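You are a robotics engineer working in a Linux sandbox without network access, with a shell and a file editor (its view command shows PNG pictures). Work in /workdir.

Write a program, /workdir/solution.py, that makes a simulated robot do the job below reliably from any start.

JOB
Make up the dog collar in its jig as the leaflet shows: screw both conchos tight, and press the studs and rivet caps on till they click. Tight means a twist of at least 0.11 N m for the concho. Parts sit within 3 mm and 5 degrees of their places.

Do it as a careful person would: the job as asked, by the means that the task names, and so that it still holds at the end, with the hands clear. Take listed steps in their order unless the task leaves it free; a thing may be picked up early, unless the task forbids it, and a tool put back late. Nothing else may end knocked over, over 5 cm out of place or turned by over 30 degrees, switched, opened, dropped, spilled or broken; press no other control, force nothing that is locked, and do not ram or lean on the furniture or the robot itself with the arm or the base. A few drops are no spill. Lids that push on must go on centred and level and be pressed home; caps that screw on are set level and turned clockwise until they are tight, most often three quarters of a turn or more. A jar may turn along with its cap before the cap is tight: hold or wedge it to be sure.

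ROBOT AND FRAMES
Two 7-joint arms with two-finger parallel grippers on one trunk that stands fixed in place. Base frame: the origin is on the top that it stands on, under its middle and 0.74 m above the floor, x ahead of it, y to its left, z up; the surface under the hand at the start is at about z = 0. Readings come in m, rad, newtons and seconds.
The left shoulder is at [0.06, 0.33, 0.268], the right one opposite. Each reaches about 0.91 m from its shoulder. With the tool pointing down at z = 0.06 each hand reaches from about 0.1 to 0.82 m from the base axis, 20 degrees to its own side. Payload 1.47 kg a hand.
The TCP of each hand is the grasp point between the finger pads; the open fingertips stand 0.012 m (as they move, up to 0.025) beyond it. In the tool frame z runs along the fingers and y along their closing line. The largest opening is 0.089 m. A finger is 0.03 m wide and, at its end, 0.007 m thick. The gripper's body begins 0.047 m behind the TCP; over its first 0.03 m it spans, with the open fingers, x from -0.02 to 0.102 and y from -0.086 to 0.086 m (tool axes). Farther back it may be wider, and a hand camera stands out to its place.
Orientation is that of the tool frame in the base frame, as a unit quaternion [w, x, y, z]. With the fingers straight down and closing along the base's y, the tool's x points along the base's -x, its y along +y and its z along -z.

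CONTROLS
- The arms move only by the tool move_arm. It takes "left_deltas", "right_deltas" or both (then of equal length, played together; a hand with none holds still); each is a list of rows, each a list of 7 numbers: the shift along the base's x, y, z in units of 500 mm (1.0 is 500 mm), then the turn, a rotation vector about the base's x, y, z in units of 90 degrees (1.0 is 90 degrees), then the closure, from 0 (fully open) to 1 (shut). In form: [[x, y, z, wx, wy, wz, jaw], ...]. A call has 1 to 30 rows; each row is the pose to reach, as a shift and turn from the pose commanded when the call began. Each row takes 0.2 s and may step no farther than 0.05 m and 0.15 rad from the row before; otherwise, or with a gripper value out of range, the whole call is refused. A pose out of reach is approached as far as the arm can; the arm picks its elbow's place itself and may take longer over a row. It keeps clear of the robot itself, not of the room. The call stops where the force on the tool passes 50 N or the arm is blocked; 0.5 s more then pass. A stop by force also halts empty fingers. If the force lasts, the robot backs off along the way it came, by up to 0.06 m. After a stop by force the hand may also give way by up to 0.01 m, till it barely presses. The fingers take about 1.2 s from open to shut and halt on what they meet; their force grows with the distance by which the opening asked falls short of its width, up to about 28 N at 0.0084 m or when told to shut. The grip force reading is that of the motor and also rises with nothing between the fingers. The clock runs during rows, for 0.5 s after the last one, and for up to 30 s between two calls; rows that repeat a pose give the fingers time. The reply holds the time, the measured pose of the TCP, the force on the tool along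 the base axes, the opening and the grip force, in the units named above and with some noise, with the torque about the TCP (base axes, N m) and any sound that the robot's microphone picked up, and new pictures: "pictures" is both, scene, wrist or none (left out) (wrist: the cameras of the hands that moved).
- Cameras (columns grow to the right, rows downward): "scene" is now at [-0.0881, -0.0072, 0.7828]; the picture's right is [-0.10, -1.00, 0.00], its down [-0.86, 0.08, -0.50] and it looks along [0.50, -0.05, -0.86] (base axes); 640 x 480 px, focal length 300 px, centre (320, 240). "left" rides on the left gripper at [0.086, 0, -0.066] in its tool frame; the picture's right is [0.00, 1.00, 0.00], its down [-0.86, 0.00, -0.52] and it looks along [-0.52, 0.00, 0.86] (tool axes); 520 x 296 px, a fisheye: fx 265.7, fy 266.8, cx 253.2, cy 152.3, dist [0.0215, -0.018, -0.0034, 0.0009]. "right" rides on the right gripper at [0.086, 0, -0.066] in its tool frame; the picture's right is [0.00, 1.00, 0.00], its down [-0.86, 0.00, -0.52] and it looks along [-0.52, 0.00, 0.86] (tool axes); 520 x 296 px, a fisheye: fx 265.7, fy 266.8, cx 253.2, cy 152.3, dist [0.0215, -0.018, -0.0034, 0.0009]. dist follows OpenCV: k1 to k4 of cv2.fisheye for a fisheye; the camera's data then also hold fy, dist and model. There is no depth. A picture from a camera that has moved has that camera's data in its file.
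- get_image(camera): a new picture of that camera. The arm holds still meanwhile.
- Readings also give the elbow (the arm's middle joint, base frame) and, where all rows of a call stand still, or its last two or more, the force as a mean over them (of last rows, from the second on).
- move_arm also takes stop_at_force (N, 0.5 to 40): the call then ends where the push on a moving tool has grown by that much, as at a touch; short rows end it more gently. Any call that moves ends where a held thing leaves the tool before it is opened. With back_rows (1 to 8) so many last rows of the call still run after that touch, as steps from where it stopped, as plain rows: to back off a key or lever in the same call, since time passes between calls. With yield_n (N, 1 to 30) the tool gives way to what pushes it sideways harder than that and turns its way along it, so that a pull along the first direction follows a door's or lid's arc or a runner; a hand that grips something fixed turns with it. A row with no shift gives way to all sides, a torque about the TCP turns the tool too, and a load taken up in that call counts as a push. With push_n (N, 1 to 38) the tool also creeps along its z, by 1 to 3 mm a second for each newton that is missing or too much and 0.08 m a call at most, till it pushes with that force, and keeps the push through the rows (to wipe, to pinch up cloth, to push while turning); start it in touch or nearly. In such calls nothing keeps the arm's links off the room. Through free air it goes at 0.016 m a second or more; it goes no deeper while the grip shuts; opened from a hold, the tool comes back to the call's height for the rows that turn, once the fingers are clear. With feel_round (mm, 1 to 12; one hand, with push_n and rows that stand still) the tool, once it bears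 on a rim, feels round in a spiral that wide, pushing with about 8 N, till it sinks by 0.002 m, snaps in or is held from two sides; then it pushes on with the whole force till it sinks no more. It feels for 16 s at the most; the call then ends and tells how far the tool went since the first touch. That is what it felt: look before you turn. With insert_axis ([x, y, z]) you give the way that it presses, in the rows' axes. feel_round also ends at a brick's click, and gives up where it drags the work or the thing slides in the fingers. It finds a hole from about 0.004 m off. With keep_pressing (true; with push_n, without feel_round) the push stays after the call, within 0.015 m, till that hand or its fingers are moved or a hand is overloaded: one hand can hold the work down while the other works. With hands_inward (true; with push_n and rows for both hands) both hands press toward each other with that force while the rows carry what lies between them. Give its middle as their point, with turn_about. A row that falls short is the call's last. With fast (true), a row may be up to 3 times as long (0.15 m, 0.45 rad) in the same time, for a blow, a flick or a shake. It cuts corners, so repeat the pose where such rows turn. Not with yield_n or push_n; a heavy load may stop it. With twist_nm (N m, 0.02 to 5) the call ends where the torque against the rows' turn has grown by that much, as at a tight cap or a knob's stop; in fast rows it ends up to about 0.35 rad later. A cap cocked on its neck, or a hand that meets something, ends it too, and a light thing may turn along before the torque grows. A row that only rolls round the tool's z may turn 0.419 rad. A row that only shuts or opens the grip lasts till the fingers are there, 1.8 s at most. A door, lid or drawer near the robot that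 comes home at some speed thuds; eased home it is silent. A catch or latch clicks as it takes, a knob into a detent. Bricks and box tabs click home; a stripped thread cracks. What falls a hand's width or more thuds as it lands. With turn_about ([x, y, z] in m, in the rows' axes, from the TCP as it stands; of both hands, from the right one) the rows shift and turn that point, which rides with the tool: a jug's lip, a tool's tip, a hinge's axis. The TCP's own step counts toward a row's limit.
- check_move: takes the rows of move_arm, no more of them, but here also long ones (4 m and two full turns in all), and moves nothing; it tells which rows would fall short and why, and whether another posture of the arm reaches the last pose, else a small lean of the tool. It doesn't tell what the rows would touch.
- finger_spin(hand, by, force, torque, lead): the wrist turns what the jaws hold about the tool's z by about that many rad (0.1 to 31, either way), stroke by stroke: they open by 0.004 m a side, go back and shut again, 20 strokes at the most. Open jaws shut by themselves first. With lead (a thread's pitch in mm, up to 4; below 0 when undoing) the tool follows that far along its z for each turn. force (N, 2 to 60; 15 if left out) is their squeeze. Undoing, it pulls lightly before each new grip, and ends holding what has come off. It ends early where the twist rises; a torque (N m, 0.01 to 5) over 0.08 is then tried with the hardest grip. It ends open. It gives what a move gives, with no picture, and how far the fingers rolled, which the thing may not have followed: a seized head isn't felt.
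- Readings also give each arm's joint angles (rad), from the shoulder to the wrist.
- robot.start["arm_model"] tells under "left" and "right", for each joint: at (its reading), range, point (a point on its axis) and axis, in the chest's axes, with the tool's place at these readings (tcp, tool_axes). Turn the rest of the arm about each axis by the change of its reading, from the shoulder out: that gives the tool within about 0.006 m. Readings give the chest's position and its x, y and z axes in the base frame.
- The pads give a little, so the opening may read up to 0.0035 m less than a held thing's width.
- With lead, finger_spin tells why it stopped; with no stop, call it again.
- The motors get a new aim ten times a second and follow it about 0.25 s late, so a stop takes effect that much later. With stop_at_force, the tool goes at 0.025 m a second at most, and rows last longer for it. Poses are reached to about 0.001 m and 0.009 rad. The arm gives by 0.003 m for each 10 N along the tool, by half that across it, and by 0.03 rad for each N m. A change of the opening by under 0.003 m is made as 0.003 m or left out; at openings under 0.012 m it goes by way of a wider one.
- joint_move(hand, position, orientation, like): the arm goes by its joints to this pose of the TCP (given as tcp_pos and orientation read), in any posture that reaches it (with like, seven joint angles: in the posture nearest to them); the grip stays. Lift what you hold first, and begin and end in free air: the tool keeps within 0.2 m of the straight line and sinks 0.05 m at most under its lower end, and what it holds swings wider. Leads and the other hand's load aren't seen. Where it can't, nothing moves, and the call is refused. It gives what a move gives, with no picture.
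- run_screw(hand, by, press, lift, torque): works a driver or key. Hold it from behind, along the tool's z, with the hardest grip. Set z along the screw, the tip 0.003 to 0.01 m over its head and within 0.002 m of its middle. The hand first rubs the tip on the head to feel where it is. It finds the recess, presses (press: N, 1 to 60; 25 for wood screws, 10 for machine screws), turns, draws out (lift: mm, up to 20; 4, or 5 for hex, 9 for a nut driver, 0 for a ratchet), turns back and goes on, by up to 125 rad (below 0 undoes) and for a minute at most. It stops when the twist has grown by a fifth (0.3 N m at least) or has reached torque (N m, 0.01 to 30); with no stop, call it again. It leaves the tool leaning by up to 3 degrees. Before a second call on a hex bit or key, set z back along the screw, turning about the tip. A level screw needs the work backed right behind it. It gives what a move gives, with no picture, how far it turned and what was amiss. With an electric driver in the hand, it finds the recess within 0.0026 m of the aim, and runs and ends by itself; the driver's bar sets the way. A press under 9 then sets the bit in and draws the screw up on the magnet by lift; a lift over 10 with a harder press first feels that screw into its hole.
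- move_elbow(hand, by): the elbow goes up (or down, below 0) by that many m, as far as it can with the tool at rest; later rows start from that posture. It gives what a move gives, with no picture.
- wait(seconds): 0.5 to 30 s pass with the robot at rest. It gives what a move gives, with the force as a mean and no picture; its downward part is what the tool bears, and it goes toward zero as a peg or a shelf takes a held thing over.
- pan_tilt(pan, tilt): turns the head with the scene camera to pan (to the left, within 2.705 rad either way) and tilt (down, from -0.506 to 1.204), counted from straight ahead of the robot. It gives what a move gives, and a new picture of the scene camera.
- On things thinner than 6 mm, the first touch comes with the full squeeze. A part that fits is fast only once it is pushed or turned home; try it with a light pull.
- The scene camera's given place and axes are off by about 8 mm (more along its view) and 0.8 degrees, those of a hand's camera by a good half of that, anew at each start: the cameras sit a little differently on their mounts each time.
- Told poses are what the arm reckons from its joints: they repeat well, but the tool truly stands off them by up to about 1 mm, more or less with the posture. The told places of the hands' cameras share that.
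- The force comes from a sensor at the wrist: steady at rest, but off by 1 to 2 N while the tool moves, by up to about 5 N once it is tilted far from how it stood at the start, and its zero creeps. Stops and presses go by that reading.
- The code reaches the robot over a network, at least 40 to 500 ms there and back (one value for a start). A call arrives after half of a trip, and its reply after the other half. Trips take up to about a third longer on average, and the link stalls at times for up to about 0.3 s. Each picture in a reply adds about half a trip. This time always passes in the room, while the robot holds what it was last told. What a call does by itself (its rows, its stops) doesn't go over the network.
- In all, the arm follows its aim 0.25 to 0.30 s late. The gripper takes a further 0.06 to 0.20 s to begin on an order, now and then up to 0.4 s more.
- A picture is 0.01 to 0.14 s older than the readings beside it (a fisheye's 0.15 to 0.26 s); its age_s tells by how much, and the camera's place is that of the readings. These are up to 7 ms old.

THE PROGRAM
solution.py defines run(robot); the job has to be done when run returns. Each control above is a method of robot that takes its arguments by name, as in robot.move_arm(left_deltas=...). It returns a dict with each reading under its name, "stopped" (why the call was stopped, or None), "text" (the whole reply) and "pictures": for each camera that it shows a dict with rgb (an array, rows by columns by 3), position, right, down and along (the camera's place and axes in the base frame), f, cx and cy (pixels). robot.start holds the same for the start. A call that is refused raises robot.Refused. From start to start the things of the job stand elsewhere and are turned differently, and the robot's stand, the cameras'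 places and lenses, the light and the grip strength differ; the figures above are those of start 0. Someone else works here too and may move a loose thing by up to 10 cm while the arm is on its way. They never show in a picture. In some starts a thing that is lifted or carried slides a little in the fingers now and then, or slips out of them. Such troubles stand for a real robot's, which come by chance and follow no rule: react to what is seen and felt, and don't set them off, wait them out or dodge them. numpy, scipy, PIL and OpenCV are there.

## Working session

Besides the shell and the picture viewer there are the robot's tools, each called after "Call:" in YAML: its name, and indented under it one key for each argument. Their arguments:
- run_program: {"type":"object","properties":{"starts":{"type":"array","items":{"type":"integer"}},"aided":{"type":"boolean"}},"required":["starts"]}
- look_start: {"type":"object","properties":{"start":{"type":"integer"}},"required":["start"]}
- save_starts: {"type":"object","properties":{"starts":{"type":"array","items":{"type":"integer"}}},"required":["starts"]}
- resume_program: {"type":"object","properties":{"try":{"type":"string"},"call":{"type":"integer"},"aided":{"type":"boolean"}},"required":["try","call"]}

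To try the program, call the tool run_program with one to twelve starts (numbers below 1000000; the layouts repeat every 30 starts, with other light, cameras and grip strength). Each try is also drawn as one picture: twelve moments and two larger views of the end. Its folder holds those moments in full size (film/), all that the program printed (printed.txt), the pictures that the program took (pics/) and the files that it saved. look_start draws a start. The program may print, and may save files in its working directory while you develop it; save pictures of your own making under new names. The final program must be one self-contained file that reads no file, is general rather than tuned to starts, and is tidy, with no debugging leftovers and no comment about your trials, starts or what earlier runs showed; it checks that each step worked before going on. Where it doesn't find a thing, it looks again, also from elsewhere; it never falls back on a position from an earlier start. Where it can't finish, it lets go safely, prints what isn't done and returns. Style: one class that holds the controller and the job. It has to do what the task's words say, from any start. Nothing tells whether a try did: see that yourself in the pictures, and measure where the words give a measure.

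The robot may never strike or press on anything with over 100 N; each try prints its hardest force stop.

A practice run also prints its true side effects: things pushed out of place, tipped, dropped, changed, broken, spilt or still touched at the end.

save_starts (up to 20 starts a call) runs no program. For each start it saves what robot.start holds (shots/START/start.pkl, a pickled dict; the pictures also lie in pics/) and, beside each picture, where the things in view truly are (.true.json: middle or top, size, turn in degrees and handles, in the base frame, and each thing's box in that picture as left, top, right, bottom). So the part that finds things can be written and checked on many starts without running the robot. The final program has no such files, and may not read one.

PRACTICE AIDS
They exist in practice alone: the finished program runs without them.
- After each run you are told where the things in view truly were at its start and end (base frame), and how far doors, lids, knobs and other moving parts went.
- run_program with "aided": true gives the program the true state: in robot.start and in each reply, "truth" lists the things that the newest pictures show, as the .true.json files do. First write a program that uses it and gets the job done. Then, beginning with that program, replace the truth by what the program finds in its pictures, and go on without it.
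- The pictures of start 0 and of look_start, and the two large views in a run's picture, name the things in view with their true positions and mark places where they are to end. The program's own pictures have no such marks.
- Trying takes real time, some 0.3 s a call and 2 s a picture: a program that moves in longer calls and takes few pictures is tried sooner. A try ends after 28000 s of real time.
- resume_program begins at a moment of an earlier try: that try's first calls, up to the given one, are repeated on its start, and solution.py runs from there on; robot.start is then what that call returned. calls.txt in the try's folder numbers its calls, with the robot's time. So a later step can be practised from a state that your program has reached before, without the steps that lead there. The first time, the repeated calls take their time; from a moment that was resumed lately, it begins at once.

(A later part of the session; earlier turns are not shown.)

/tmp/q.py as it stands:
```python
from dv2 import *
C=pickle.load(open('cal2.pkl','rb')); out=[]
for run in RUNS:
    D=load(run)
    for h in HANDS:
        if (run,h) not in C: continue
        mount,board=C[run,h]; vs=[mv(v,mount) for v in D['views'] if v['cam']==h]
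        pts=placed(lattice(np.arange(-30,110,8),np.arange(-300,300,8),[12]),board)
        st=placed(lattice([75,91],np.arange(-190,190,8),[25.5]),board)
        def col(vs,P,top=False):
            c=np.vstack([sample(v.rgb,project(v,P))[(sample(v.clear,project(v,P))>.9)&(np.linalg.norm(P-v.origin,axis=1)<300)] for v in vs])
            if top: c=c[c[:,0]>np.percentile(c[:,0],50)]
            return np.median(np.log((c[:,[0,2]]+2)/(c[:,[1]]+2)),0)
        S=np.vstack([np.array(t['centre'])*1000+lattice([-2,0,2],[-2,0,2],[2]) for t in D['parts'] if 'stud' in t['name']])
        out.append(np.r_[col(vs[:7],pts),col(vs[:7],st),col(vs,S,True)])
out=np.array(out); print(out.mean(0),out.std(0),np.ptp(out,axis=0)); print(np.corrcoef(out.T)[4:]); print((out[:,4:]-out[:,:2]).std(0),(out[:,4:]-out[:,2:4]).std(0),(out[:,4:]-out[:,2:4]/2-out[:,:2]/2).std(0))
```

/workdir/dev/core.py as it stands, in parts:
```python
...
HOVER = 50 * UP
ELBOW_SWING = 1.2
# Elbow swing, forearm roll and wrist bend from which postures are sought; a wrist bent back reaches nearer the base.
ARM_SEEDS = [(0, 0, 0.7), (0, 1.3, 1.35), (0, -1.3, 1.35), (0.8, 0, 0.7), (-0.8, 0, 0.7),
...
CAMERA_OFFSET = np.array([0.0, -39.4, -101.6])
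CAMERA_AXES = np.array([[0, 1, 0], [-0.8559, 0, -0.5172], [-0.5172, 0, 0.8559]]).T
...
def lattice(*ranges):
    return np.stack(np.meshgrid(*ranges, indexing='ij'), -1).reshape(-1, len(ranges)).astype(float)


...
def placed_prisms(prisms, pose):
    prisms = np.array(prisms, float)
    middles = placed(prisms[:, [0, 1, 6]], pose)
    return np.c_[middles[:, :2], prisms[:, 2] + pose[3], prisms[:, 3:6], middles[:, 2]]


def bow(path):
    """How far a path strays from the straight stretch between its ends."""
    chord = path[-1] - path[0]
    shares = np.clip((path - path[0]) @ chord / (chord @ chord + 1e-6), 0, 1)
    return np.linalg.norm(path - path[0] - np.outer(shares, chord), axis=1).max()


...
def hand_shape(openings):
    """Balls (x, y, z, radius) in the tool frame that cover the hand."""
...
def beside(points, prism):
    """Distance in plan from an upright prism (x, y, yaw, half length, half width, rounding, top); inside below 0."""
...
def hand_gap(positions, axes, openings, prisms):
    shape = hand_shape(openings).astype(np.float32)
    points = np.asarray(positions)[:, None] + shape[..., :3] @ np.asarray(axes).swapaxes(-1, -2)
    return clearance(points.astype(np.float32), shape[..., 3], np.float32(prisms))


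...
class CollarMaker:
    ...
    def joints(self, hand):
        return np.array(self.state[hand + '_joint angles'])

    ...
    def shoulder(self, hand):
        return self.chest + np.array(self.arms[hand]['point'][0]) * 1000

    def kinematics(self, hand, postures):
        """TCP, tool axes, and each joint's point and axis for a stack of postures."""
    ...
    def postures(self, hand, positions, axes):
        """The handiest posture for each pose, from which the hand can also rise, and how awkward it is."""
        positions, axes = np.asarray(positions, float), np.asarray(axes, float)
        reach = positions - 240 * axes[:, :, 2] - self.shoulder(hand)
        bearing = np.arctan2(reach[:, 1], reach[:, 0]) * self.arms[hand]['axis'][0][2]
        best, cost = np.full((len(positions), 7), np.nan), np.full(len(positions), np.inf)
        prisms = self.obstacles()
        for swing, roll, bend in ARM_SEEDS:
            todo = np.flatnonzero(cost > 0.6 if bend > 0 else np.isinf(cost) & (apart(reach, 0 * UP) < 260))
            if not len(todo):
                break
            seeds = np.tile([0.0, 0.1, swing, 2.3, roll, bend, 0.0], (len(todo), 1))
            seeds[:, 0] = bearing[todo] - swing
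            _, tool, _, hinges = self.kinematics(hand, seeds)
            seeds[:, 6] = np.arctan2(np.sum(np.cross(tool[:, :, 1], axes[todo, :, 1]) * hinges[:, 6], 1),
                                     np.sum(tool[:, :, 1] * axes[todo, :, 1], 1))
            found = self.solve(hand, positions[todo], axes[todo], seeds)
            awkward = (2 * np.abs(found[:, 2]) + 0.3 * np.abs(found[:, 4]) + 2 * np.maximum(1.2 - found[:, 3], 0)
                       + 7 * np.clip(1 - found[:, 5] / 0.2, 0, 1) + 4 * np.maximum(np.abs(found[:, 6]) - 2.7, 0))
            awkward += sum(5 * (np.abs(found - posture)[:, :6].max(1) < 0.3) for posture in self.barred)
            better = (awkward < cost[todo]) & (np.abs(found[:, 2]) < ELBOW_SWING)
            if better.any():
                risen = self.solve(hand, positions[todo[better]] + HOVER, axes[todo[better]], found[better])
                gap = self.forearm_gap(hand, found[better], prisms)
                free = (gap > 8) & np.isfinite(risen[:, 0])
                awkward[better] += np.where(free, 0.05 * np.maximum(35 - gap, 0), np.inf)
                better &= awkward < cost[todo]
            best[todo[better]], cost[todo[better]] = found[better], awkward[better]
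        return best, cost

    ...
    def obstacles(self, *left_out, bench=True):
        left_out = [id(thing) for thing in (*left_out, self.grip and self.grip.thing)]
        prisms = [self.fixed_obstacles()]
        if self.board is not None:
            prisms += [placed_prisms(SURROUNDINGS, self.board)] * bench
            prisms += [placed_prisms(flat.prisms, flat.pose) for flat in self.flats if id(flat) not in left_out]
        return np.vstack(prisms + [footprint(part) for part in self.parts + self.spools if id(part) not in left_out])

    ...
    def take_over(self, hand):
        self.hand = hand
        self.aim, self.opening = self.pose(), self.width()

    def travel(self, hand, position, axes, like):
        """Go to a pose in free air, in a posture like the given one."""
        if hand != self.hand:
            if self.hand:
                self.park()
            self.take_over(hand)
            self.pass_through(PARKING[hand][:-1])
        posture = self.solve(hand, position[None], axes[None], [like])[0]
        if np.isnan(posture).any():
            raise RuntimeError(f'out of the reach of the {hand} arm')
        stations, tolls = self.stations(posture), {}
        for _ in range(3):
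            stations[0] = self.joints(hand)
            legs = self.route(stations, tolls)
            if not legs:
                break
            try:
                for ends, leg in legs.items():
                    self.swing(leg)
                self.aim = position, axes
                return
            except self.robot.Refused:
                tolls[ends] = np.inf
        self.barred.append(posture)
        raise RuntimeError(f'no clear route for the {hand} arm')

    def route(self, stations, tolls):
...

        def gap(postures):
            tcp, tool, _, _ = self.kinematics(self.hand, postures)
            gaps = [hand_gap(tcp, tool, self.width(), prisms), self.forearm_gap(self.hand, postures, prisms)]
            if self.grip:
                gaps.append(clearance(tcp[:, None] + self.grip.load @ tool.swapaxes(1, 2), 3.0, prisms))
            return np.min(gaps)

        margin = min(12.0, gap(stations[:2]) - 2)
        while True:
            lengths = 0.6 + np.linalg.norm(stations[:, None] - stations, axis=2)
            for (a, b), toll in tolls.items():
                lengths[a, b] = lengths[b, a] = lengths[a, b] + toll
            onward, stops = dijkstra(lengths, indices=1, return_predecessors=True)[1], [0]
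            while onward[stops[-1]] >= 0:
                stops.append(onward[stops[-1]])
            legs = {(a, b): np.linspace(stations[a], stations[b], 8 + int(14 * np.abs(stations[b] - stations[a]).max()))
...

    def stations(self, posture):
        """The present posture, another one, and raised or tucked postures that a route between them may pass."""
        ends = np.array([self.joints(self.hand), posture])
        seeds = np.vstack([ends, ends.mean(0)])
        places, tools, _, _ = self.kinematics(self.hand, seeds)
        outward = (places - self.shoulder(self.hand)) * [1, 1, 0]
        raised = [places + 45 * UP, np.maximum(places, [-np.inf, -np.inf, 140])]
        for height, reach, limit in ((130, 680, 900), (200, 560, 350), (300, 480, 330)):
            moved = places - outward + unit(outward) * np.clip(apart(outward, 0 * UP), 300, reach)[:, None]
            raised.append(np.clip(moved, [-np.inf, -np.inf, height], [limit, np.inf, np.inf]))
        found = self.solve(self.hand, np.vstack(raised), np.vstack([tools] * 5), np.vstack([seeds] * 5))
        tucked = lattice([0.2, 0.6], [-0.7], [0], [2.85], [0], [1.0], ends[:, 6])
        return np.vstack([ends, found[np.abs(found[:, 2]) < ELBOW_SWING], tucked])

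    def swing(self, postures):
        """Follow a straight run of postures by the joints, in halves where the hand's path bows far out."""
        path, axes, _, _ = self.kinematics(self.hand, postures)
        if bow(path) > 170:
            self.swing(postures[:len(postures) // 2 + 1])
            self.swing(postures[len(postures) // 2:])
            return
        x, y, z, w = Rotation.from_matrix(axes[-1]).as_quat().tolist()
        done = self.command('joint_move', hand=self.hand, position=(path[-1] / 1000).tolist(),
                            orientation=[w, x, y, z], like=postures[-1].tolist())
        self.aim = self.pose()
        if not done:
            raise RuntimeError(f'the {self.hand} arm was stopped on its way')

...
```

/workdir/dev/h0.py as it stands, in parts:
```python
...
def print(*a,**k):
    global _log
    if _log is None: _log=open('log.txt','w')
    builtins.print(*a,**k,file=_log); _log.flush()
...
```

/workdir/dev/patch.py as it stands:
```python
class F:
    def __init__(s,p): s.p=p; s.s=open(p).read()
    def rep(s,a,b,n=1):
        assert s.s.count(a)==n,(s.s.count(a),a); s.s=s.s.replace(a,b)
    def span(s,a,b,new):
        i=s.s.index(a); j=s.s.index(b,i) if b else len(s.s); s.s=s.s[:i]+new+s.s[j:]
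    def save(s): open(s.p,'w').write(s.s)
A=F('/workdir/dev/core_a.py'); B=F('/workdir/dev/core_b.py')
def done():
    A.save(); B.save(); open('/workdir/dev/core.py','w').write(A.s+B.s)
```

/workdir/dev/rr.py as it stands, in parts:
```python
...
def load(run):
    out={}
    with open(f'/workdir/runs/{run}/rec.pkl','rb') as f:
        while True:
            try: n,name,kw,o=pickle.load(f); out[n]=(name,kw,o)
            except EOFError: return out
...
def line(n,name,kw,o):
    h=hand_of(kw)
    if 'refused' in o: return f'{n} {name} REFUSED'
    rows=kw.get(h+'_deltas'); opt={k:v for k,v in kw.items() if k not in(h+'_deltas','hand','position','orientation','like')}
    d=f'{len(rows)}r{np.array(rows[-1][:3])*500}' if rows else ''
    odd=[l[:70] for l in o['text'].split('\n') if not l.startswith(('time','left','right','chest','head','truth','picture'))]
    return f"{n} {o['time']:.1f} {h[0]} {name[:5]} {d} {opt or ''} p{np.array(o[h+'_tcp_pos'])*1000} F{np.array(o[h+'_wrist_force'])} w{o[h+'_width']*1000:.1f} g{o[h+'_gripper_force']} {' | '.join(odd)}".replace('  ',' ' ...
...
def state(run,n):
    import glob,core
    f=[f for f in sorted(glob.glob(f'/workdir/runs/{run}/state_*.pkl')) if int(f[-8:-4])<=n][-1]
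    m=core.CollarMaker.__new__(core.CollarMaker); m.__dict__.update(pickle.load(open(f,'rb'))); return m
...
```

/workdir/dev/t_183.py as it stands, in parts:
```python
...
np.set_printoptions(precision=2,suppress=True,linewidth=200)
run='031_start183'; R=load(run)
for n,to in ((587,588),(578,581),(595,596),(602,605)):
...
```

```bash
cd /workdir/dev; cat > t_pics.py <<'E'
import json,glob,sys,os
from core import *
np.set_printoptions(precision=2,suppress=True,linewidth=200)
for f in sorted(glob.glob(f'/workdir/runs/{sys.argv[1]}/pics/*.json')):
    n=int(os.path.basename(f)[:3])
    if int(sys.argv[2])<=n<=int(sys.argv[3]) and 'true' not in f:
        d=json.load(open(f)); A=np.array([d['right'],d['down'],d['along']]).T; T=A@CAMERA_AXES.T
        print(os.path.basename(f),(np.array(d['position'])*1000-A@CAMERA_OFFSET).round(),T[:,0])
E
./py t_pics.py 032_start213 630 765; ./py rr.py 033_start213 297-312 684-703 | cut -c1-200; cat q.py
```

```text
640_right.json [ 273. -486.   81.] [ 0.  1. -0.]
642_right.json [ 278. -477.   81.] [-0.87 -0.5  -0.  ]
644_right.json [ 279. -476.   81.] [0.87 0.5  0.  ]
646_right.json [ 249. -506.   81.] [-0.5  -0.87 -0.  ]
648_right.json [ 258. -501.   81.] [-1. -0. -0.]
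651_right.json [ 259. -501.   81.] [-1. -0. -0.]
653_right.json [ 279. -477.   81.] [ 0.87  0.5  -0.  ]
655_right.json [ 284. -456.   81.] [-0.5   0.87 -0.  ]
657_right.json [ 249. -507.   81.] [-0.5  -0.87 -0.  ]
660_right.json [ 279. -477.   81.] [-0.87 -0.5   0.  ]
663_right.json [ 258. -501.   81.] [-1.  0.  0.]
665_right.json [ 273. -486.   81.] [-0.  1.  0.]
667_right.json [ 279. -477.   81.] [ 0.86  0.5  -0.  ]
669_right.json [ 284. -456.   81.] [-0.5   0.87  0.  ]
671_right.json [ 249. -507.   81.] [-0.5  -0.87 -0.  ]
685_right.json [ 262. -492.   82.] [-1. -0. -0.]
687_right.json [ 263. -492.   81.] [ 1.  0. -0.]
689_right.json [ 277. -476.   81.] [ 0.  1. -0.]
691_right.json [ 283. -468.   81.] [0.86 0.5  0.  ]
693_right.json [ 254. -498.   81.] [-0.5  -0.87 -0.  ]
697_right.json [ 226. -434.   78.] [-0.56  0.82 -0.09]
726_right.json [ 432. -363.   81.] [0. 1. 0.]
729_right.json [ 422. -394.   81.] [ 0.5  -0.87  0.  ]
731_right.json [ 518. -448.   81.] [ 1. -0.  0.]
733_right.json [ 517. -399.  163.] [ 1. -0.  0.]
735_right.json [ 433. -433.  163.] [ 0. -1. -0.]
737_right.json [ 432. -398.  163.] [ 0.  1. -0.]
739_right.json [ 463. -431.   81.] [ 0.  1. -0.]
742_right.json [ 457. -422.   81.] [ 0.87 -0.5  -0.  ]
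744_right.json [ 512. -396.   81.] [-0.87 -0.5  -0.  ]
746_right.json [ 512. -396.   77.] [-0.57 -0.82 -0.  ]
761_right.json [343. -78.  89.] [ 0.87 -0.5  -0.  ]
763_right.json [323. -59.  89.] [-0.  1. -0.]
765_right.json [434. -89.  89.] [0.5  0.87 0.  ]
297 697.1 l move_ 4r[0. 0. 0.] p[208.6 -139.5  50.6] F[0.2 -0.3 0.4] w34.1 g0.0 
298 698.8 l move_ 5r[0.8 1.5 5.3] {'stop_at_force': 10} p[209.8 -138.4  56. ] F[0.1 -0.4 0.1] w34.1 g0.0 
299 699.8 l move_ 2r[-0.3 0.1 -3. ] {'stop_at_force': 7} p[208.6 -138.4  52.8] F[0. -0.4 0.4] w34.1 g0.0 
300 701.2 l move_ 1r[0. 0. 0.] p[209.3 -138.3  52.9] F[2.1 -0.4 0.6] w24.8 g27.9 
301 752.3 l finge {'by': 14, 'force': 20, 'torque': 0.15, 'lead': 0.5} p[209.5 -138.6  52.8] F[0. -0.3 0.1] w37.5 g0.1 fingers rolled: 13.998 | strokes: 6
302 753.8 l move_ 4r[-0.2 0.4 3. ] {'stop_at_force': 10} p[209.4 -138.6  55.8] F[-0.2 -0.2 0.2] w33.5 g0.1 
303 754.8 l move_ 2r[-0.1 0.3 -3. ] {'stop_at_force': 7} p[209.5 -137.5  52.7] F[0. -0.3 0.3] w33.5 g0.0 
304 756.2 l move_ 1r[0. 0. 0.] p[209.5 -138.7  53.1] F[0.3 -2.8 0.2] w24.8 g27.8 
305 808.0 l finge {'by': 14, 'force': 20, 'torque': 0.15, 'lead': 0.5} p[207.6 -139.1  59.8] F[0.1 -0.2 0.4] w0.0 g21.8 fingers rolled: 10.14 | strokes: 5 | stopped: the grip shut on nothing
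306 809.5 l move_ 4r[1.7 0.9 -4. ] {'stop_at_force': 10} p[209.8 -138.2  55.7] F[0. -0.6 0.1] w34.1 g0.1 
307 810.5 l move_ 2r[-0.3 -0. -3. ] {'stop_at_force': 7} p[209.4 -138.  52.7] F[0. -0.6 0.4] w34.1 g0.0 
308 811.9 l move_ 1r[0. 0. 0.] p[209.6 -138.3  52.9] F[0.8 -1.6 0.7] w24.8 g27.6 
309 826.0 l finge {'by': 14, 'force': 20, 'torque': 0.15, 'lead': 0.5} p[209.2 -138.4  53.1] F[0.1 -0.4 0.3] w36.3 g0.0 fingers rolled: 1.1 | strokes: 3 | stopped: the twist at the wrist rose to the t
310 827.7 l move_ 5r[0. 0. 0.] p[209.2 -138.4  53.1] F[0.1 -0.5 0.3] w36.3 g0.0 
311 828.7 l move_ 2r[0. 0. 40.] p[208.8 -138.7  92.5] F[0.2 -0.5 0.1] w36.3 g0.0 
312 831.3 l joint  p[208.9 -138.5 200.4] F[0. -0.4 0.2] w36.3 g0.1 

684 1617.3 r move_ 6r[0.7  0.4 -13. ] {'stop_at_force': 7} p[224.5 -430.1  27.7] F[0. -0.4 -0.1] w22.9 g0.0 
685 1618.5 r move_ 1r[0. 0. 0.] p[224.5 -430.  27.8] F[0. -0.2 0.1] w13.6 g27.3 
686 1620.1 r move_ 4r[-0.7 -0.4 50. ] p[224.1 -430.8  77.7] F[0. -0.3 -0.7] w13.6 g28.1 
687 1624.8 r joint  p[224.7 -431.7 140. ] F[0. -0.4 -0.5] w13.6 g28.2 
688 joint_move REFUSED
689 1625.8 r joint  p[224.5 -431.6 139.8] F[0.1 -0.4 -0.6] w13.6 g27.9 
690 1628.0 r joint  p[449.7 -391.8 205.8] F[0. -0.6 -0.4] w13.6 g27.9 
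691 joint_move REFUSED
692 1630.5 r joint  p[224.7 -431.3 140.1] F[0.1 -0.2 -0.5] w13.6 g28.2 
693 joint_move REFUSED
694 joint_move REFUSED
695 1634.3 r joint  p[224.8 -431.4 140. ] F[-0.1 -0.6 -0.4] w13.6 g27.6 
696 joint_move REFUSED
697 1635.5 r joint  p[224.5 -431.3 185.4] F[0. -0.1 -0.4] w13.6 g28.3 
698 1638.6 r joint  p[598.8 -353.4 341.9] F[0.2 -0.3 0.3] w13.6 g28.0 
699 1641.4 r joint  p[329.9 -57.8 300.8] F[0.5 -0.5 0.3] w13.6 g27.9 
700 1642.7 r joint  p[336.7 -58.4 74.3] F[0.3 -0.4 -0.4] w13.6 g27.8 
701 1644.7 r move_ 7r[0.  0. -28.] {'stop_at_force': 10} p[336.2 -57.6 46.5] F[0.3 -0.8 -0.2] w13.6 g28.5 
702 1646.3 r move_ 5r[0.1 0.2 -7.3] {'stop_at_force': 8} p[336.4 -57.7 38.8] F[0.2 -0.5 -0.2] w13.6 g28.0 
703 1648.2 r move_ 4r[0. 0. 0.] p[336.3 -57.8 38.7] F[0.4 -0.3 -0.2] w26.0 g0.0 

import sys; from rr import *
R=load(sys.argv[1])
for r in sys.argv[2:]:
    a,b=map(int,r.split('-'))
    for n in range(a,b+1):
        if n not in R: continue
        name,kw,o=R[n]; h=hand_of(kw)
        if name=='joint_move': print(n,h,'to',np.round(np.array(kw['position'])*1000).tolist(),np.round(kw['like'],2).tolist(),'REFUSED' if 'refused' in o else np.round(o[h+'_joint angles'],2).tolist())
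        elif n==b or n==a: print(n,h,name,np.round(o[h+'_joint angles'],2).tolist())
```

```bash
cd /workdir/dev; ./py t_jm.py >/dev/null; cat > t_jm4.py <<'E'
from rr import *
from core import *
import pickle
np.set_printoptions(precision=2,suppress=True,linewidth=220)
rows=pickle.load(open('jm.pkl','rb'))
m=state('033_start213',60)
def meas(r):
    q1=r['like']; P=np.linspace(r['q0'],q1,40); t,a,pts,_=m.kinematics(r['h'],P)
    lerp=np.linalg.norm(t-np.linspace(t[0],t[-1],40),axis=1).max()
    cam=t+a@np.array([86,0,-66.])
    def seg(p,A,B):
        d=B-A; s=np.clip(np.sum((p-A)*d,1)/np.sum(d*d,1),0,1); return np.linalg.norm(p-A-s[:,None]*d,axis=1).min()
    base=pts[:,0]*[1,1,0]
    body=[t+a@np.array(v,float) for v in ([86,0,-66],[0,70,-60],[0,-70,-60],[0,0,0],[0,0,-150])]+[pts[:,5]]
    return dict(bow=bow(t),lerp=lerp,sink=t[:,2].min()-min(t[0,2],t[-1,2]),base=min(seg(p,base,pts[:,1]) for p in body),wbase=seg(pts[:,5],base,pts[:,1]),fore=seg(cam,pts[:,3],pts[:,5]),q4=P[:,3].max())
def pr(r,tag): print(tag,r['run'][:3],r['n'],r['h'][0],r['q0'],r['like'],' '.join(f'{k} {v:.0f}' if k!='q4' else f'{v:.2f}' for k,v in meas(r).items()))
for r in rows:
    if 'ref' in r and r['like'][5]*r['q0'][5]<0 or 'ref' in r and r['run']>'030': pr(r,'REF')
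for r in rows:
    if 'dt' in r and (r['q0'][5]<0 or r['like'][5]<0): pr(r,'ok ' if not r['stop'] else 'STOP')
E
./py t_jm4.py | cut -c1-200; ./py -c "
import pickle
a=pickle.load(open('/workdir/shots/0/start.pkl','rb'))['arm_model']['right']; print(a['range'],a['point'],a['axis'],a['at'])"
```

```text
REF 024 41 r [ 0.07 -0.28  0.02  2.74  0.01  0.68  0.08] [ 0.42 -0.42 -0.3   2.84  2.95 -0.71  0.29] bow 116 lerp 185 sink -2 base 54 wbase 228 fore 241 2.84
REF 024 43 r [ 0.11 -0.35 -0.01  2.79  1.51  0.03  0.18] [ 0.42 -0.42 -0.3   2.84  2.95 -0.71  0.29] bow 63 lerp 70 sink -2 base 54 wbase 228 fore 241 2.84
REF 024 45 r [ 0.07 -0.33  0.02  2.71  0.01  0.76  0.08] [ 0.42 -0.42 -0.3   2.84  2.95 -0.71  0.29] bow 113 lerp 190 sink -2 base 54 wbase 228 fore 241 2.84
REF 024 46 r [ 0.07 -0.33  0.02  2.71  0.01  0.76  0.08] [ 0.42 -0.42 -0.3   2.84  2.95 -0.71  0.29] bow 113 lerp 190 sink -2 base 54 wbase 228 fore 241 2.84
REF 033 688 r [-0.24 -0.4  -0.25  2.68  3.02 -0.77  0.02] [ 0.17 -0.55 -0.11  2.77  1.49  0.13  1.36] bow 115 lerp 118 sink -1 base 104 wbase 250 fore 221 2.77
REF 033 691 r [ 0.17 -0.47 -0.09  2.74  1.93 -0.12  0.97] [ 0.62 -0.53  0.    2.8   0.88  0.49  1.88] bow 69 lerp 69 sink 0 base 241 wbase 241 fore 205 2.80
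REF 033 693 r [-0.24 -0.41 -0.24  2.68  3.02 -0.77  0.03] [-0.04 -0.55 -0.11  2.77  1.49  0.13  1.36] bow 105 lerp 105 sink -1 base 104 wbase 250 fore 221 2.77
REF 033 694 r [-0.24 -0.41 -0.24  2.68  3.02 -0.77  0.03] [ 0.02 -0.22 -0.12  2.39  1.91  0.5  -1.15] bow 130 lerp 130 sink -0 base 104 wbase 276 fore 226 2.68
REF 033 696 r [-0.24 -0.41 -0.24  2.68  3.02 -0.77  0.03] [-0.   -0.22 -0.1   2.39  1.92  0.5  -1.16] bow 129 lerp 130 sink -0 base 103 wbase 276 fore 226 2.68
ok  024 10 r [-0.19 -0.24 -0.02  2.69  1.54  0.07  1.14] [ 0.07 -0.22 -0.56  2.65  2.95 -0.69  2.28] bow 84 lerp 84 sink -2 base 138 wbase 272 fore 193 2.69
ok  024 16 r [ 0.1  -0.23 -0.6   2.65  2.94 -0.69  2.3 ] [-0.21 -0.24 -0.    2.69  1.53  0.07  1.17] bow 84 lerp 84 sink -2 base 138 wbase 272 fore 193 2.69
ok  024 19 r [-0.19 -0.24 -0.02  2.69  1.55  0.06  0.34] [ 0.07 -0.22 -0.56  2.65  2.95 -0.69  0.71] bow 83 lerp 83 sink -2 base 126 wbase 274 fore 236 2.69
ok  024 25 r [ 0.11 -0.23 -0.6   2.65  2.94 -0.69  0.73] [-0.21 -0.24  0.    2.69  1.52  0.07  0.39] bow 84 lerp 84 sink -2 base 126 wbase 272 fore 236 2.69
ok  024 27 r [ 0.08 -0.28  0.01  2.74  0.01  0.68  0.09] [ 0.93 -0.32 -0.38  2.76  2.95 -0.69  2.28] bow 121 lerp 181 sink -3 base 107 wbase 253 fore 193 2.76
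ok  024 33 r [ 0.9  -0.32 -0.36  2.76  2.97 -0.69  2.26] [ 0.09 -0.28 -0.    2.74 -0.    0.68  0.09] bow 120 lerp 181 sink -3 base 107 wbase 253 fore 194 2.76
ok  024 34 r [ 0.1  -0.28 -0.01  2.74 -0.    0.68  0.09] [ 0.42 -0.42 -0.3   2.84  2.95 -0.71 -2.85] bow 115 lerp 185 sink -2 base 140 wbase 228 fore 183 2.84
ok  024 40 r [ 0.83 -0.52 -0.57  2.87  2.74 -0.76 -2.52] [ 0.09 -0.28 -0.    2.74 -0.    0.68  0.09] bow 119 lerp 190 sink -1 base 140 wbase 221 fore 188 2.87
ok  029 374 r [ 0.18 -0.5  -0.    2.7   1.4   0.33 -1.29] [ 1.25 -0.18 -0.    2.75  2.81 -0.67 -2.13] bow 73 lerp 84 sink 0 base 157 wbase 254 fore 197 2.75
ok  029 387 r [ 2.64 -0.76 -1.55  2.55  2.41 -1.08 -2.21] [ 1.79 -0.8  -0.78  2.7   1.2   0.02 -2.21] bow 90 lerp 91 sink -7 base 193 wbase 268 fore 195 2.70
ok  029 405 r [ 0.61 -0.36  0.    2.79  1.14  0.25  0.27] [ 2.09  0.1   0.    2.94  2.27 -0.81  0.08] bow 93 lerp 94 sink -29 base 100 wbase 192 fore 241 2.94
ok  029 417 r [ 1.98  0.05  0.1   2.94  2.29 -0.84  0.04] [ 0.64 -0.71  0.    2.98  0.65  0.3   0.56] bow 99 lerp 101 sink -13 base 99 wbase 188 fore 239 2.98
ok  030 581 r [ 0.11 -0.39 -0.34  2.74  1.54  0.21 -1.42] [ 0.06 -0.09 -0.69  2.63  3.03 -0.58 -1.72] bow 91 lerp 93 sink -1 base 143 wbase 258 fore 210 2.74
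ok  030 588 r [ 0.28 -0.27 -0.79  2.61  2.85 -0.74 -1.44] [-0.59 -0.45  0.    2.95 -0.    0.64 -2.16] bow 168 lerp 182 sink 0 base 143 wbase 195 fore 197 2.95
ok  031 579 r [-0.57 -0.45 -0.03  2.95 -0.02  0.64 -1.1 ] [-0.42 -0.34 -0.18  2.76  1.54 -0.09 -1.41] bow 68 lerp 70 sink 0 base 197 wbase 197 fore 219 2.95
ok  031 580 r [-0.39 -0.35 -0.22  2.77  1.49 -0.1  -1.37] [-0.29 -0.24 -0.33  2.57  3.03 -0.8  -1.71] bow 68 lerp 74 sink -6 base 143 wbase 250 fore 210 2.77
ok  031 581 r [-0.29 -0.24 -0.32  2.57  3.03 -0.8  -1.71] [-0.12 -0.13 -0.51  2.62  3.03 -0.64 -1.72] bow 1 lerp 1 sink 0 base 143 wbase 292 fore 210 2.62
STOP 031 588 r [ 0.78 -0.4  -1.09  2.69  2.6  -0.72 -1.03] [-0.59 -0.45  0.    2.95 -0.    0.64 -2.16] bow 159 lerp 182 sink 0 base 134 wbase 195 fore 196 2.95
ok  031 590 r [ 0.46 -0.55 -1.03  2.8   2.02 -0.57 -1.64] [-0.67 -0.47 -0.    2.96 -0.    0.65  2.47] bow 157 lerp 157 sink 0 base 192 wbase 192 fore 189 2.96
ok  031 596 r [-0.68 -0.47  0.01  2.96  0.    0.64 -0.67] [-0.41 -0.21 -0.06  2.74  3.03 -0.53  0.6 ] bow 125 lerp 156 sink -0 base 116 wbase 191 fore 237 2.96
ok  031 603 r [-0.34 -0.22 -0.11  2.75  3.01 -0.53  0.65] [ 0.14 -0.33 -0.05  2.74  2.02  0.01  1.35] bow 59 lerp 63 sink 0 base 116 wbase 255 fore 221 2.75
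ok  033 657 r [-0.61 -0.44  0.02  2.77  0.01  0.82  2.02] [-0.43 -0.34 -0.17  2.67  1.55 -0.01  1.93] bow 76 lerp 78 sink 0 base 240 wbase 250 fore 200 2.77
ok  033 658 r [-0.44 -0.34 -0.16  2.68  1.51  0.    1.96] [-0.28 -0.24 -0.33  2.58  3.03 -0.8   1.83] bow 74 lerp 78 sink -3 base 139 wbase 276 fore 202 2.68
ok  033 659 r [-0.26 -0.24 -0.35  2.58  3.03 -0.8   1.84] [-0.12 -0.13 -0.5   2.62  3.03 -0.64  1.82] bow 1 lerp 1 sink 0 base 138 wbase 291 fore 206 2.62
ok  033 666 r [ 0.75 -0.37 -1.07  2.68  2.63 -0.71  2.46] [-0.19 -0.26 -0.3   2.59  3.03 -0.8   1.94] bow 5 lerp 9 sink 0 base 135 wbase 275 fore 189 2.68
ok  033 667 r [-0.18 -0.26 -0.31  2.6   3.03 -0.8   1.94] [-0.55 -0.44  0.    2.77 -0.    0.82 -1.07] bow 166 lerp 206 sink 0 base 135 wbase 249 fore 203 2.77
ok  033 679 r [-0.44 -0.44  0.    2.77  0.    0.82  0.61] [-0.28 -0.4  -0.21  2.68  3.03 -0.77  0.  ] bow 168 lerp 205 sink 0 base 103 wbase 250 fore 238 2.77
ok  033 680 r [-0.24 -0.41 -0.23  2.68  3.01 -0.77  0.04] [-0.24 -0.23 -0.27  2.75  3.03 -0.53 -0.01] bow 2 lerp 2 sink 0 base 102 wbase 254 fore 240 2.75
ok  033 687 r [ 0.01 -0.27 -0.47  2.76  2.92 -0.54  0.15] [-0.28 -0.4  -0.21  2.68  3.03 -0.77  0.  ] bow 2 lerp 2 sink 0 base 103 wbase 252 fore 240 2.76
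ok  033 689 r [-0.24 -0.4  -0.25  2.68  3.02 -0.77  0.02] [-0.28 -0.4  -0.21  2.68  3.03 -0.77  0.  ] bow 0 lerp 0 sink 0 base 103 wbase 276 fore 240 2.68
ok  033 690 r [-0.24 -0.4  -0.25  2.68  3.02 -0.77  0.02] [ 0.18 -0.47 -0.1   2.74  1.93 -0.12  0.97] bow 70 lerp 74 sink -2 base 104 wbase 258 fore 231 2.74
ok  033 692 r [ 0.17 -0.47 -0.09  2.74  1.93 -0.12  0.97] [-0.28 -0.4  -0.21  2.68  3.03 -0.77  0.  ] bow 72 lerp 76 sink -2 base 103 wbase 257 fore 231 2.74
ok  033 695 r [-0.24 -0.41 -0.24  2.68  3.02 -0.77  0.03] [-0.28 -0.4  -0.21  2.68  3.03 -0.77  0.  ] bow 0 lerp 0 sink 0 base 104 wbase 276 fore 240 2.68
ok  033 697 r [-0.24 -0.41 -0.24  2.68  3.02 -0.77  0.03] [-0.28 -0.48 -0.2   2.6   3.03 -0.93  0.01] bow 1 lerp 1 sink 0 base 103 wbase 276 fore 231 2.68
ok  033 698 r [-0.28 -0.48 -0.2   2.6   3.04 -0.93  0.01] [-0.   -0.26 -0.1   2.35  1.92  0.42 -1.15] bow 133 lerp 134 sink -1 base 103 wbase 299 fore 226 2.60
[[-3.05433, 3.05433], [-2.02458, 2.05949], [-3.05433, 3.05433], [-0.05236, 3.15905], [-3.05433, 3.05433], [-1.65806, 3.10669], [-3.05433, 3.05433]] [[0.06, -0.33, 0.0], [0.06, -0.33, 0.0], [0.0145, -0.511, 0.2259], [0.0573, -0.4922, 0.2496], [0.3409, -0.2874, 0.2809], [0.3409, -0.2874, 0.2809], [0.3978, -0.237, 0.1839]] [[0.0, 0.0, 1.0], [-0.9698, 0.244, 0.0], [-0.1555, -0.6178, 0.7708], [-0.5553, 0.7, 0.4491], [0.7434, 0.6599, -0.1092], [-0.6639, 0.7478, -0.0011], [0.0008, -0.0007, -1.0]] [1.32436, -0.6908, -0.78226, 2.22372, -0.46984, 1.46119, -2.41379]
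```

```bash
cd /workdir/dev; cat > t_jm5.py <<'E'
from rr import *
from core import *
import pickle
np.set_printoptions(precision=2,suppress=True,linewidth=220)
rows=pickle.load(open('jm.pkl','rb'))
M={}
def meas(r):
    if r['run'] not in M: M[r['run']]=state(r['run'],9999)
    m=M[r['run']]; P=np.linspace(r['q0'],r['like'],25); t,a,pts,_=m.kinematics(r['h'],P)
    card=placed_prisms([(114 + 159 * share, 0, 0, 120, 222, 0, 265 * (share + 1 / 16)) for share in np.arange(16) / 16],m.leaflet*[1,1,1,1,0,0])
    box=placed_prisms([(80,0,0,80,210,0,265)],m.leaflet*[1,1,1,1,0,0])
    sh=hand_shape(np.float32(14.)); p=t[:,None]+sh[:,:3]@a.swapaxes(1,2)
    d=np.hypot(np.maximum(beside(p,box[0]),0),np.maximum(p[...,2]-265,0))-sh[:,3]
    tilt=np.degrees(np.arccos(-a[:,2,2]))
    return t[0],t[-1],d.min(1)[[0,-1]],d.min(),hand_gap(t,a,14.,card).min(),tilt[[0,-1]],tilt.max()
for r in rows:
    if r['run']=='033_start213' and 686<r['n']<701 or r['run']=='031_start183' and r['n'] in(588,603,604) or 'ref' in r and r['run']>'025':
        print('REF' if 'ref' in r else 'ok ',r['run'][:3],r['n'],*[np.round(v).tolist() for v in meas(r)])
D=[(meas(r)[3],meas(r)[2].min()) for r in rows if 'dt' in r and r['run'].startswith('030') and r['n']%3==0]
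D=np.array(D); print(np.percentile(D[:,0],[0,1,5,20,50]),np.percentile(D[:,0]-D[:,1],[0,1,5,20]))
E
./py t_jm5.py | cut -c1-200
```

```text
REF 029 438 [331.0, 160.0, 121.0] [337.0, 202.0, 89.0] [117.0, 113.0] 93.0 40.0 [24.0, 47.0] 47.0
REF 029 439 [331.0, 160.0, 121.0] [337.0, 202.0, 120.0] [117.0, 113.0] 94.0 40.0 [24.0, 47.0] 47.0
REF 029 441 [321.0, 159.0, 120.0] [337.0, 202.0, 89.0] [115.0, 113.0] 93.0 40.0 [0.0, 47.0] 47.0
REF 029 443 [321.0, 159.0, 120.0] [337.0, 202.0, 120.0] [115.0, 113.0] 94.0 40.0 [0.0, 47.0] 47.0
REF 029 454 [320.0, 147.0, 89.0] [337.0, 202.0, 89.0] [91.0, 113.0] 84.0 40.0 [nan, 47.0] nan
REF 029 456 [329.0, 153.0, 121.0] [337.0, 202.0, 89.0] [84.0, 113.0] 84.0 40.0 [24.0, 47.0] 47.0
REF 029 457 [329.0, 153.0, 121.0] [337.0, 202.0, 120.0] [84.0, 113.0] 84.0 40.0 [24.0, 47.0] 47.0
REF 029 459 [320.0, 148.0, 121.0] [337.0, 202.0, 89.0] [91.0, 113.0] 81.0 40.0 [0.0, 47.0] 47.0
REF 029 472 [253.0, 153.0, 170.0] [218.0, 153.0, 170.0] [127.0, 218.0] 127.0 40.0 [0.0, nan] nan
REF 029 474 [235.0, 153.0, 171.0] [218.0, 153.0, 170.0] [195.0, 218.0] 195.0 40.0 [0.0, nan] nan
REF 029 475 [235.0, 153.0, 171.0] [218.0, 153.0, 170.0] [195.0, 218.0] 195.0 40.0 [0.0, nan] nan
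REF 029 477 [253.0, 154.0, 170.0] [218.0, 153.0, 170.0] [126.0, 218.0] 126.0 40.0 [0.0, nan] nan
REF 029 504 [258.0, 229.0, 176.0] [223.0, 228.0, 177.0] [126.0, 217.0] 126.0 40.0 [nan, nan] nan
REF 029 505 [258.0, 229.0, 176.0] [241.0, 229.0, 176.0] [126.0, 197.0] 126.0 40.0 [nan, nan] nan
REF 029 506 [258.0, 229.0, 176.0] [223.0, 228.0, 177.0] [126.0, 217.0] 126.0 40.0 [nan, nan] nan
REF 029 508 [258.0, 229.0, 177.0] [223.0, 228.0, 177.0] [126.0, 217.0] 126.0 40.0 [0.0, nan] nan
ok  031 588 [232.0, -437.0, 88.0] [278.0, -476.0, 80.0] [215.0, 172.0] 100.0 40.0 [nan, nan] nan
ok  031 603 [224.0, -432.0, 77.0] [446.0, -361.0, 153.0] [218.0, 22.0] 22.0 40.0 [5.0, 42.0] 42.0
ok  031 604 [446.0, -361.0, 152.0] [350.0, -55.0, 200.0] [22.0, 78.0] -7.0 40.0 [42.0, 41.0] 47.0
ok  033 687 [225.0, -431.0, 78.0] [225.0, -431.0, 140.0] [226.0, 226.0] 225.0 40.0 [5.0, 5.0] 5.0
REF 033 688 [225.0, -432.0, 140.0] [480.0, -338.0, 249.0] [226.0, -1.0] -1.0 40.0 [5.0, 53.0] 54.0
ok  033 689 [225.0, -432.0, 140.0] [225.0, -431.0, 140.0] [226.0, 226.0] 226.0 40.0 [5.0, 5.0] 5.0
ok  033 690 [225.0, -432.0, 140.0] [450.0, -392.0, 206.0] [226.0, 44.0] 44.0 40.0 [5.0, 47.0] 47.0
REF 033 691 [450.0, -392.0, 206.0] [350.0, -76.0, 200.0] [43.0, 80.0] -9.0 40.0 [47.0, 37.0] 50.0
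ok  033 692 [450.0, -392.0, 206.0] [225.0, -431.0, 140.0] [43.0, 226.0] 43.0 40.0 [47.0, 5.0] 47.0
REF 033 693 [225.0, -431.0, 140.0] [469.0, -423.0, 249.0] [226.0, 65.0] 65.0 40.0 [5.0, 53.0] 54.0
REF 033 694 [225.0, -431.0, 140.0] [594.0, -335.0, 308.0] [226.0, 15.0] 15.0 37.0 [5.0, 69.0] 69.0
ok  033 695 [225.0, -431.0, 140.0] [225.0, -431.0, 140.0] [226.0, 226.0] 226.0 40.0 [5.0, 5.0] 5.0
REF 033 696 [224.0, -431.0, 140.0] [594.0, -338.0, 307.0] [226.0, 15.0] 15.0 39.0 [5.0, 69.0] 69.0
ok  033 697 [224.0, -431.0, 140.0] [225.0, -431.0, 185.0] [226.0, 226.0] 225.0 40.0 [5.0, 5.0] 5.0
ok  033 698 [224.0, -432.0, 186.0] [599.0, -353.0, 342.0] [227.0, 53.0] 53.0 40.0 [5.0, 71.0] 71.0
ok  033 699 [599.0, -353.0, 342.0] [330.0, -57.0, 300.0] [53.0, 66.0] 37.0 40.0 [71.0, 60.0] 72.0
ok  033 700 [329.0, -57.0, 301.0] [336.0, -57.0, 74.0] [67.0, -52.0] -52.0 29.0 [60.0, 60.0] 61.0
[-51.8  -41.25 -16.     5.31  70.42] [-147.09 -111.85  -50.71   -2.16]/workdir/dev/t_jm5.py:14: RuntimeWarning: invalid value encountered in arccos
  tilt=np.degrees(np.arccos(-a[:,2,2]))
```

```bash
cd /workdir/dev; cat > p_tmp.py <<'E'
from patch import *
B.span('''        stations, tolls = self.stations(posture), {}''','''        prisms = self.obstacles()

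        def gap''','''        stations, refused = self.stations(posture), []
        for _ in range(5):
            stations[0] = self.joints(hand)
            legs = self.route(stations, refused)
            if not legs:
                break
            try:
                for leg in legs:
                    self.swing(leg)
                self.aim = position, axes
                return
            except self.robot.Refused:
                refused += [leg[[0, -1]], [self.joints(hand), leg[-1]]]
        self.barred.append(posture)
        raise RuntimeError(f'no clear route for the {hand} arm')

    def route(self, stations, refused):
        """The legs of the shortest clear way from the first station to the second, each a run of postures.

        A leg is checked when a way would use it, and pays a toll if it is tight. Where the forearm rolls over
        or the hand swings wide, the arm may dip on a way of its own, so such legs are best made high up.
        """
''')
B.span('''        margin = min(12.0, gap(stations[:2]) - 2)''','''    def stations(''','''        def toll(leg):
            room, path = gap(leg), self.kinematics(self.hand, leg)[0]
            if room < min(3, margin) or any(np.abs(leg[[0, -1]] - ends).max() < 0.2 for ends in refused):
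                return np.inf
            rolls, low = np.ptp(leg[:, 4]) > 0.8, path[[0, -1], 2].min() < 125
            return 20 * (room < margin) + 12 * (low and (rolls or bow(path) > 100)) + 6 * (rolls and bow(path) > BOW)

        margin, checked = min(12.0, gap(stations[:2]) - 2), set()
        lengths = 0.6 + np.linalg.norm(stations[:, None] - stations, axis=2)
        while True:
            onward, stops = dijkstra(lengths, indices=1, return_predecessors=True)[1], [0]
            while onward[stops[-1]] >= 0:
                stops.append(onward[stops[-1]])
            legs = {(a, b): np.linspace(stations[a], stations[b], 8 + int(14 * np.abs(stations[b] - stations[a]).max()))
                    for a, b in zip(stops, stops[1:])}
            if checked.issuperset(legs):
                return list(legs.values())
            for a, b in set(legs) - checked:
                lengths[a, b] = lengths[b, a] = lengths[a, b] + toll(legs[a, b])
                checked |= {(a, b), (b, a)}

''')
B.rep('''        tucked = lattice([0.2, 0.6], [-0.7], [0], [2.85], [0], [1.0], ends[:, 6])
''','''        bearings = np.arctan2(outward[:2, 1], outward[:2, 0]) * self.arms[self.hand]['axis'][0][2]
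        tucked = lattice([0.2, 0.6, *bearings], [-0.7], [0], [2.85], [0], [1.0], ends[:, 6])
''')
B.rep("        if bow(path) > 170:","        if bow(path) > BOW:")
A.rep('''ELBOW_SWING = 1.2
''','''# In one move by the joints the hand strays no farther than this from the straight line.
BOW = 175
ELBOW_SWING = 1.2
''')
done()
E
./py p_tmp.py; awk 'length>120' core.py; cat > t_183.py <<'E'
from rr import *
from core import *
import time
np.set_printoptions(precision=2,suppress=True,linewidth=200)
for run,n,to in (('031_start183',587,588),('031_start183',578,581),('031_start183',602,605),('033_start213',686,700),('033_start213',656,659),('029_start127',386,389)):
    R=load(run); m=state(run,n); m.__dict__.setdefault('barred',[]); m.state=R[n][2]; m.take_over('right'); m.robot=SimpleNamespace(Refused=KeyError)
    m.swing=lambda leg: print('    leg',leg[-1],m.kinematics('right',leg[-1:])[0][0],round(bow(m.kinematics('right',leg)[0])))
    q=np.array(R[to][1]['like']); p,a,_,_=m.kinematics('right',q[None]); t=time.time(); print(n,m.joints('right'),m.aim[0]); m.travel('right',p[0],a[0],q); print(time.time()-t)
E
./py t_183.py
```

```text
587 [ 0.78 -0.4  -1.09  2.69  2.6  -0.72 -1.03] [ 231.9 -437.5   87.4]
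    leg [-0.2  -0.26 -0.3   2.6   3.03 -0.79 -1.59] [ 231.65 -437.23  132.65] 6
    leg [-0.59 -0.44  0.    2.77 -0.    0.82 -2.16] [ 309.36 -497.04  130.  ] 163
    leg [-0.59 -0.45  0.    2.95 -0.    0.64 -2.16] [ 277.6  -475.77   80.  ] 1
0.32767724990844727
578 [-0.57 -0.45 -0.03  2.95 -0.02  0.64 -1.1 ] [ 279.  -476.3   80.3]
    leg [-0.59 -0.44 -0.    2.77  0.    0.81 -1.12] [ 309.71 -496.52  130.  ] 1
    leg [-0.29 -0.24 -0.33  2.57  3.03 -0.8  -1.71] [ 222.85 -460.42  133.52] 172
    leg [-0.12 -0.13 -0.51  2.62  3.03 -0.64 -1.72] [ 222.85 -460.42   88.52] 1
0.26254987716674805
602 [-0.34 -0.22 -0.11  2.75  3.01 -0.53  0.65] [ 223.9 -432.3   77.4]
    leg [-0.38 -0.38 -0.08  2.67  3.03 -0.77  0.6 ] [ 224.17 -432.26  140.  ] 2
    leg [ 0.62 -0.45  0.    2.74  1.04  0.55  2.05] [350.   -55.09 200.  ] 211
    leg [ 1.19  0.78  0.    1.47 -0.63  1.92  2.62] [357.63   1.47 130.  ] 85
    leg [ 1.18  0.89 -0.    1.45 -0.62  1.84  2.68] [357.63   1.47  71.98] 1
1.6657772064208984
686 [ 0.01 -0.27 -0.47  2.76  2.92 -0.54  0.15] [ 224.1 -430.8   77.7]
    leg [-0.28 -0.4  -0.21  2.68  3.03 -0.77  0.  ] [ 224.63 -431.16  140.  ] 2
    leg [ 0.26 -0.05  0.    2.12  0.86  1.71 -2.27] [330.   -57.38 300.  ] 342
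    leg [ 0.31  0.4   0.    2.23  0.92  1.33 -2.68] [336.35 -57.38  74.15] 18
1.529656171798706
656 [-0.61 -0.44  0.02  2.77  0.01  0.82  2.02] [ 309.6 -496.9  130.4]
    leg [-0.28 -0.24 -0.33  2.58  3.03 -0.8   1.83] [ 223.02 -459.18  133.47] 171
    leg [-0.12 -0.13 -0.5   2.62  3.03 -0.64  1.82] [ 223.02 -459.18   88.47] 1
0.1275625228881836Traceback (most recent call last):
  File "/workdir/dev/t_183.py", line 8, in <module>
    q=np.array(R[to][1]['like']); p,a,_,_=m.kinematics('right',q[None]); t=time.time(); print(n,m.joints('right'),m.aim[0]); m.travel('right',p[0],a[0],q); print(time.time()-t)
               ~~~~~~~~^^^^^^^^
KeyError: 'like'
```

```bash
cd /workdir/dev; cat > t_flip.py <<'E'
from rr import *
from core import *
np.set_printoptions(precision=2,suppress=True,linewidth=200)
m=state('033_start213',686)
for q in ([-0.28,-0.4,-0.21,2.68,3.03,-0.77,0.],[1.98,0.05,0.1,2.94,2.29,-0.84,0.04],[0.9,-0.45,-0.3,2.7,2.97,-0.85,2.2]):
  q=np.array(q); p=m.kinematics('right',q[None])[0][0]; o=p-m.shoulder('right'); b=np.arctan2(o[1],o[0]); print(p,b)
  for q2,q4,q6 in ((-0.7,2.85,1.0),(-0.44,2.77,0.82),(-0.55,2.95,0.74),(-0.3,2.6,0.84),(-0.65,2.95,0.6)):
    out=[]
    for db in (-0.3,0,0.3,0.6):
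        e=np.array([b+db,q2,0,q4,0,q6,q[6]]); t=m.kinematics('right',np.linspace(q,e,30))[0]; out.append(round(bow(t)))
    print('  ',q2,q4,q6,t[-1].round(),out)
E
./py t_flip.py
```

```text
[ 223.51 -430.67  139.32] -0.5518628346817334
   -0.7 2.85 1.0 [ 314. -318.  156.] [194, 191, 202, 227]
   -0.44 2.77 0.82 [ 358. -315.  129.] [162, 163, 188, 216]
   -0.55 2.95 0.74 [ 316. -317.   98.] [176, 181, 199, 209]
   -0.3 2.6 0.84 [ 407. -313.  146.] [146, 143, 178, 216]
   -0.65 2.95 0.6 [ 364. -315.  141.] [133, 143, 180, 201]
[ 184.62 -192.64  100.12] 0.8339888726745893
   -0.7 2.85 1.0 [ 95. -78. 156.] [201, 186, 157, 134]
   -0.44 2.77 0.82 [101. -34. 129.] [191, 163, 129, 102]
   -0.55 2.95 0.74 [ 95. -76.  98.] [167, 144, 118, 98]
   -0.3 2.6 0.84 [107.  14. 146.] [209, 179, 136, 103]
   -0.65 2.95 0.6 [101. -28. 141.] [162, 130, 96, 73]
[ 211.51 -250.44  145.59] 0.48353051633929534
   -0.7 2.85 1.0 [ 179. -105.  156.] [197, 192, 201, 228]
   -0.44 2.77 0.82 [200. -66. 129.] [167, 165, 187, 220]
   -0.55 2.95 0.74 [ 180. -103.   98.] [180, 183, 202, 218]
   -0.3 2.6 0.84 [223. -23. 146.] [151, 146, 176, 219]
   -0.65 2.95 0.6 [203. -61. 141.] [137, 144, 179, 207]
```

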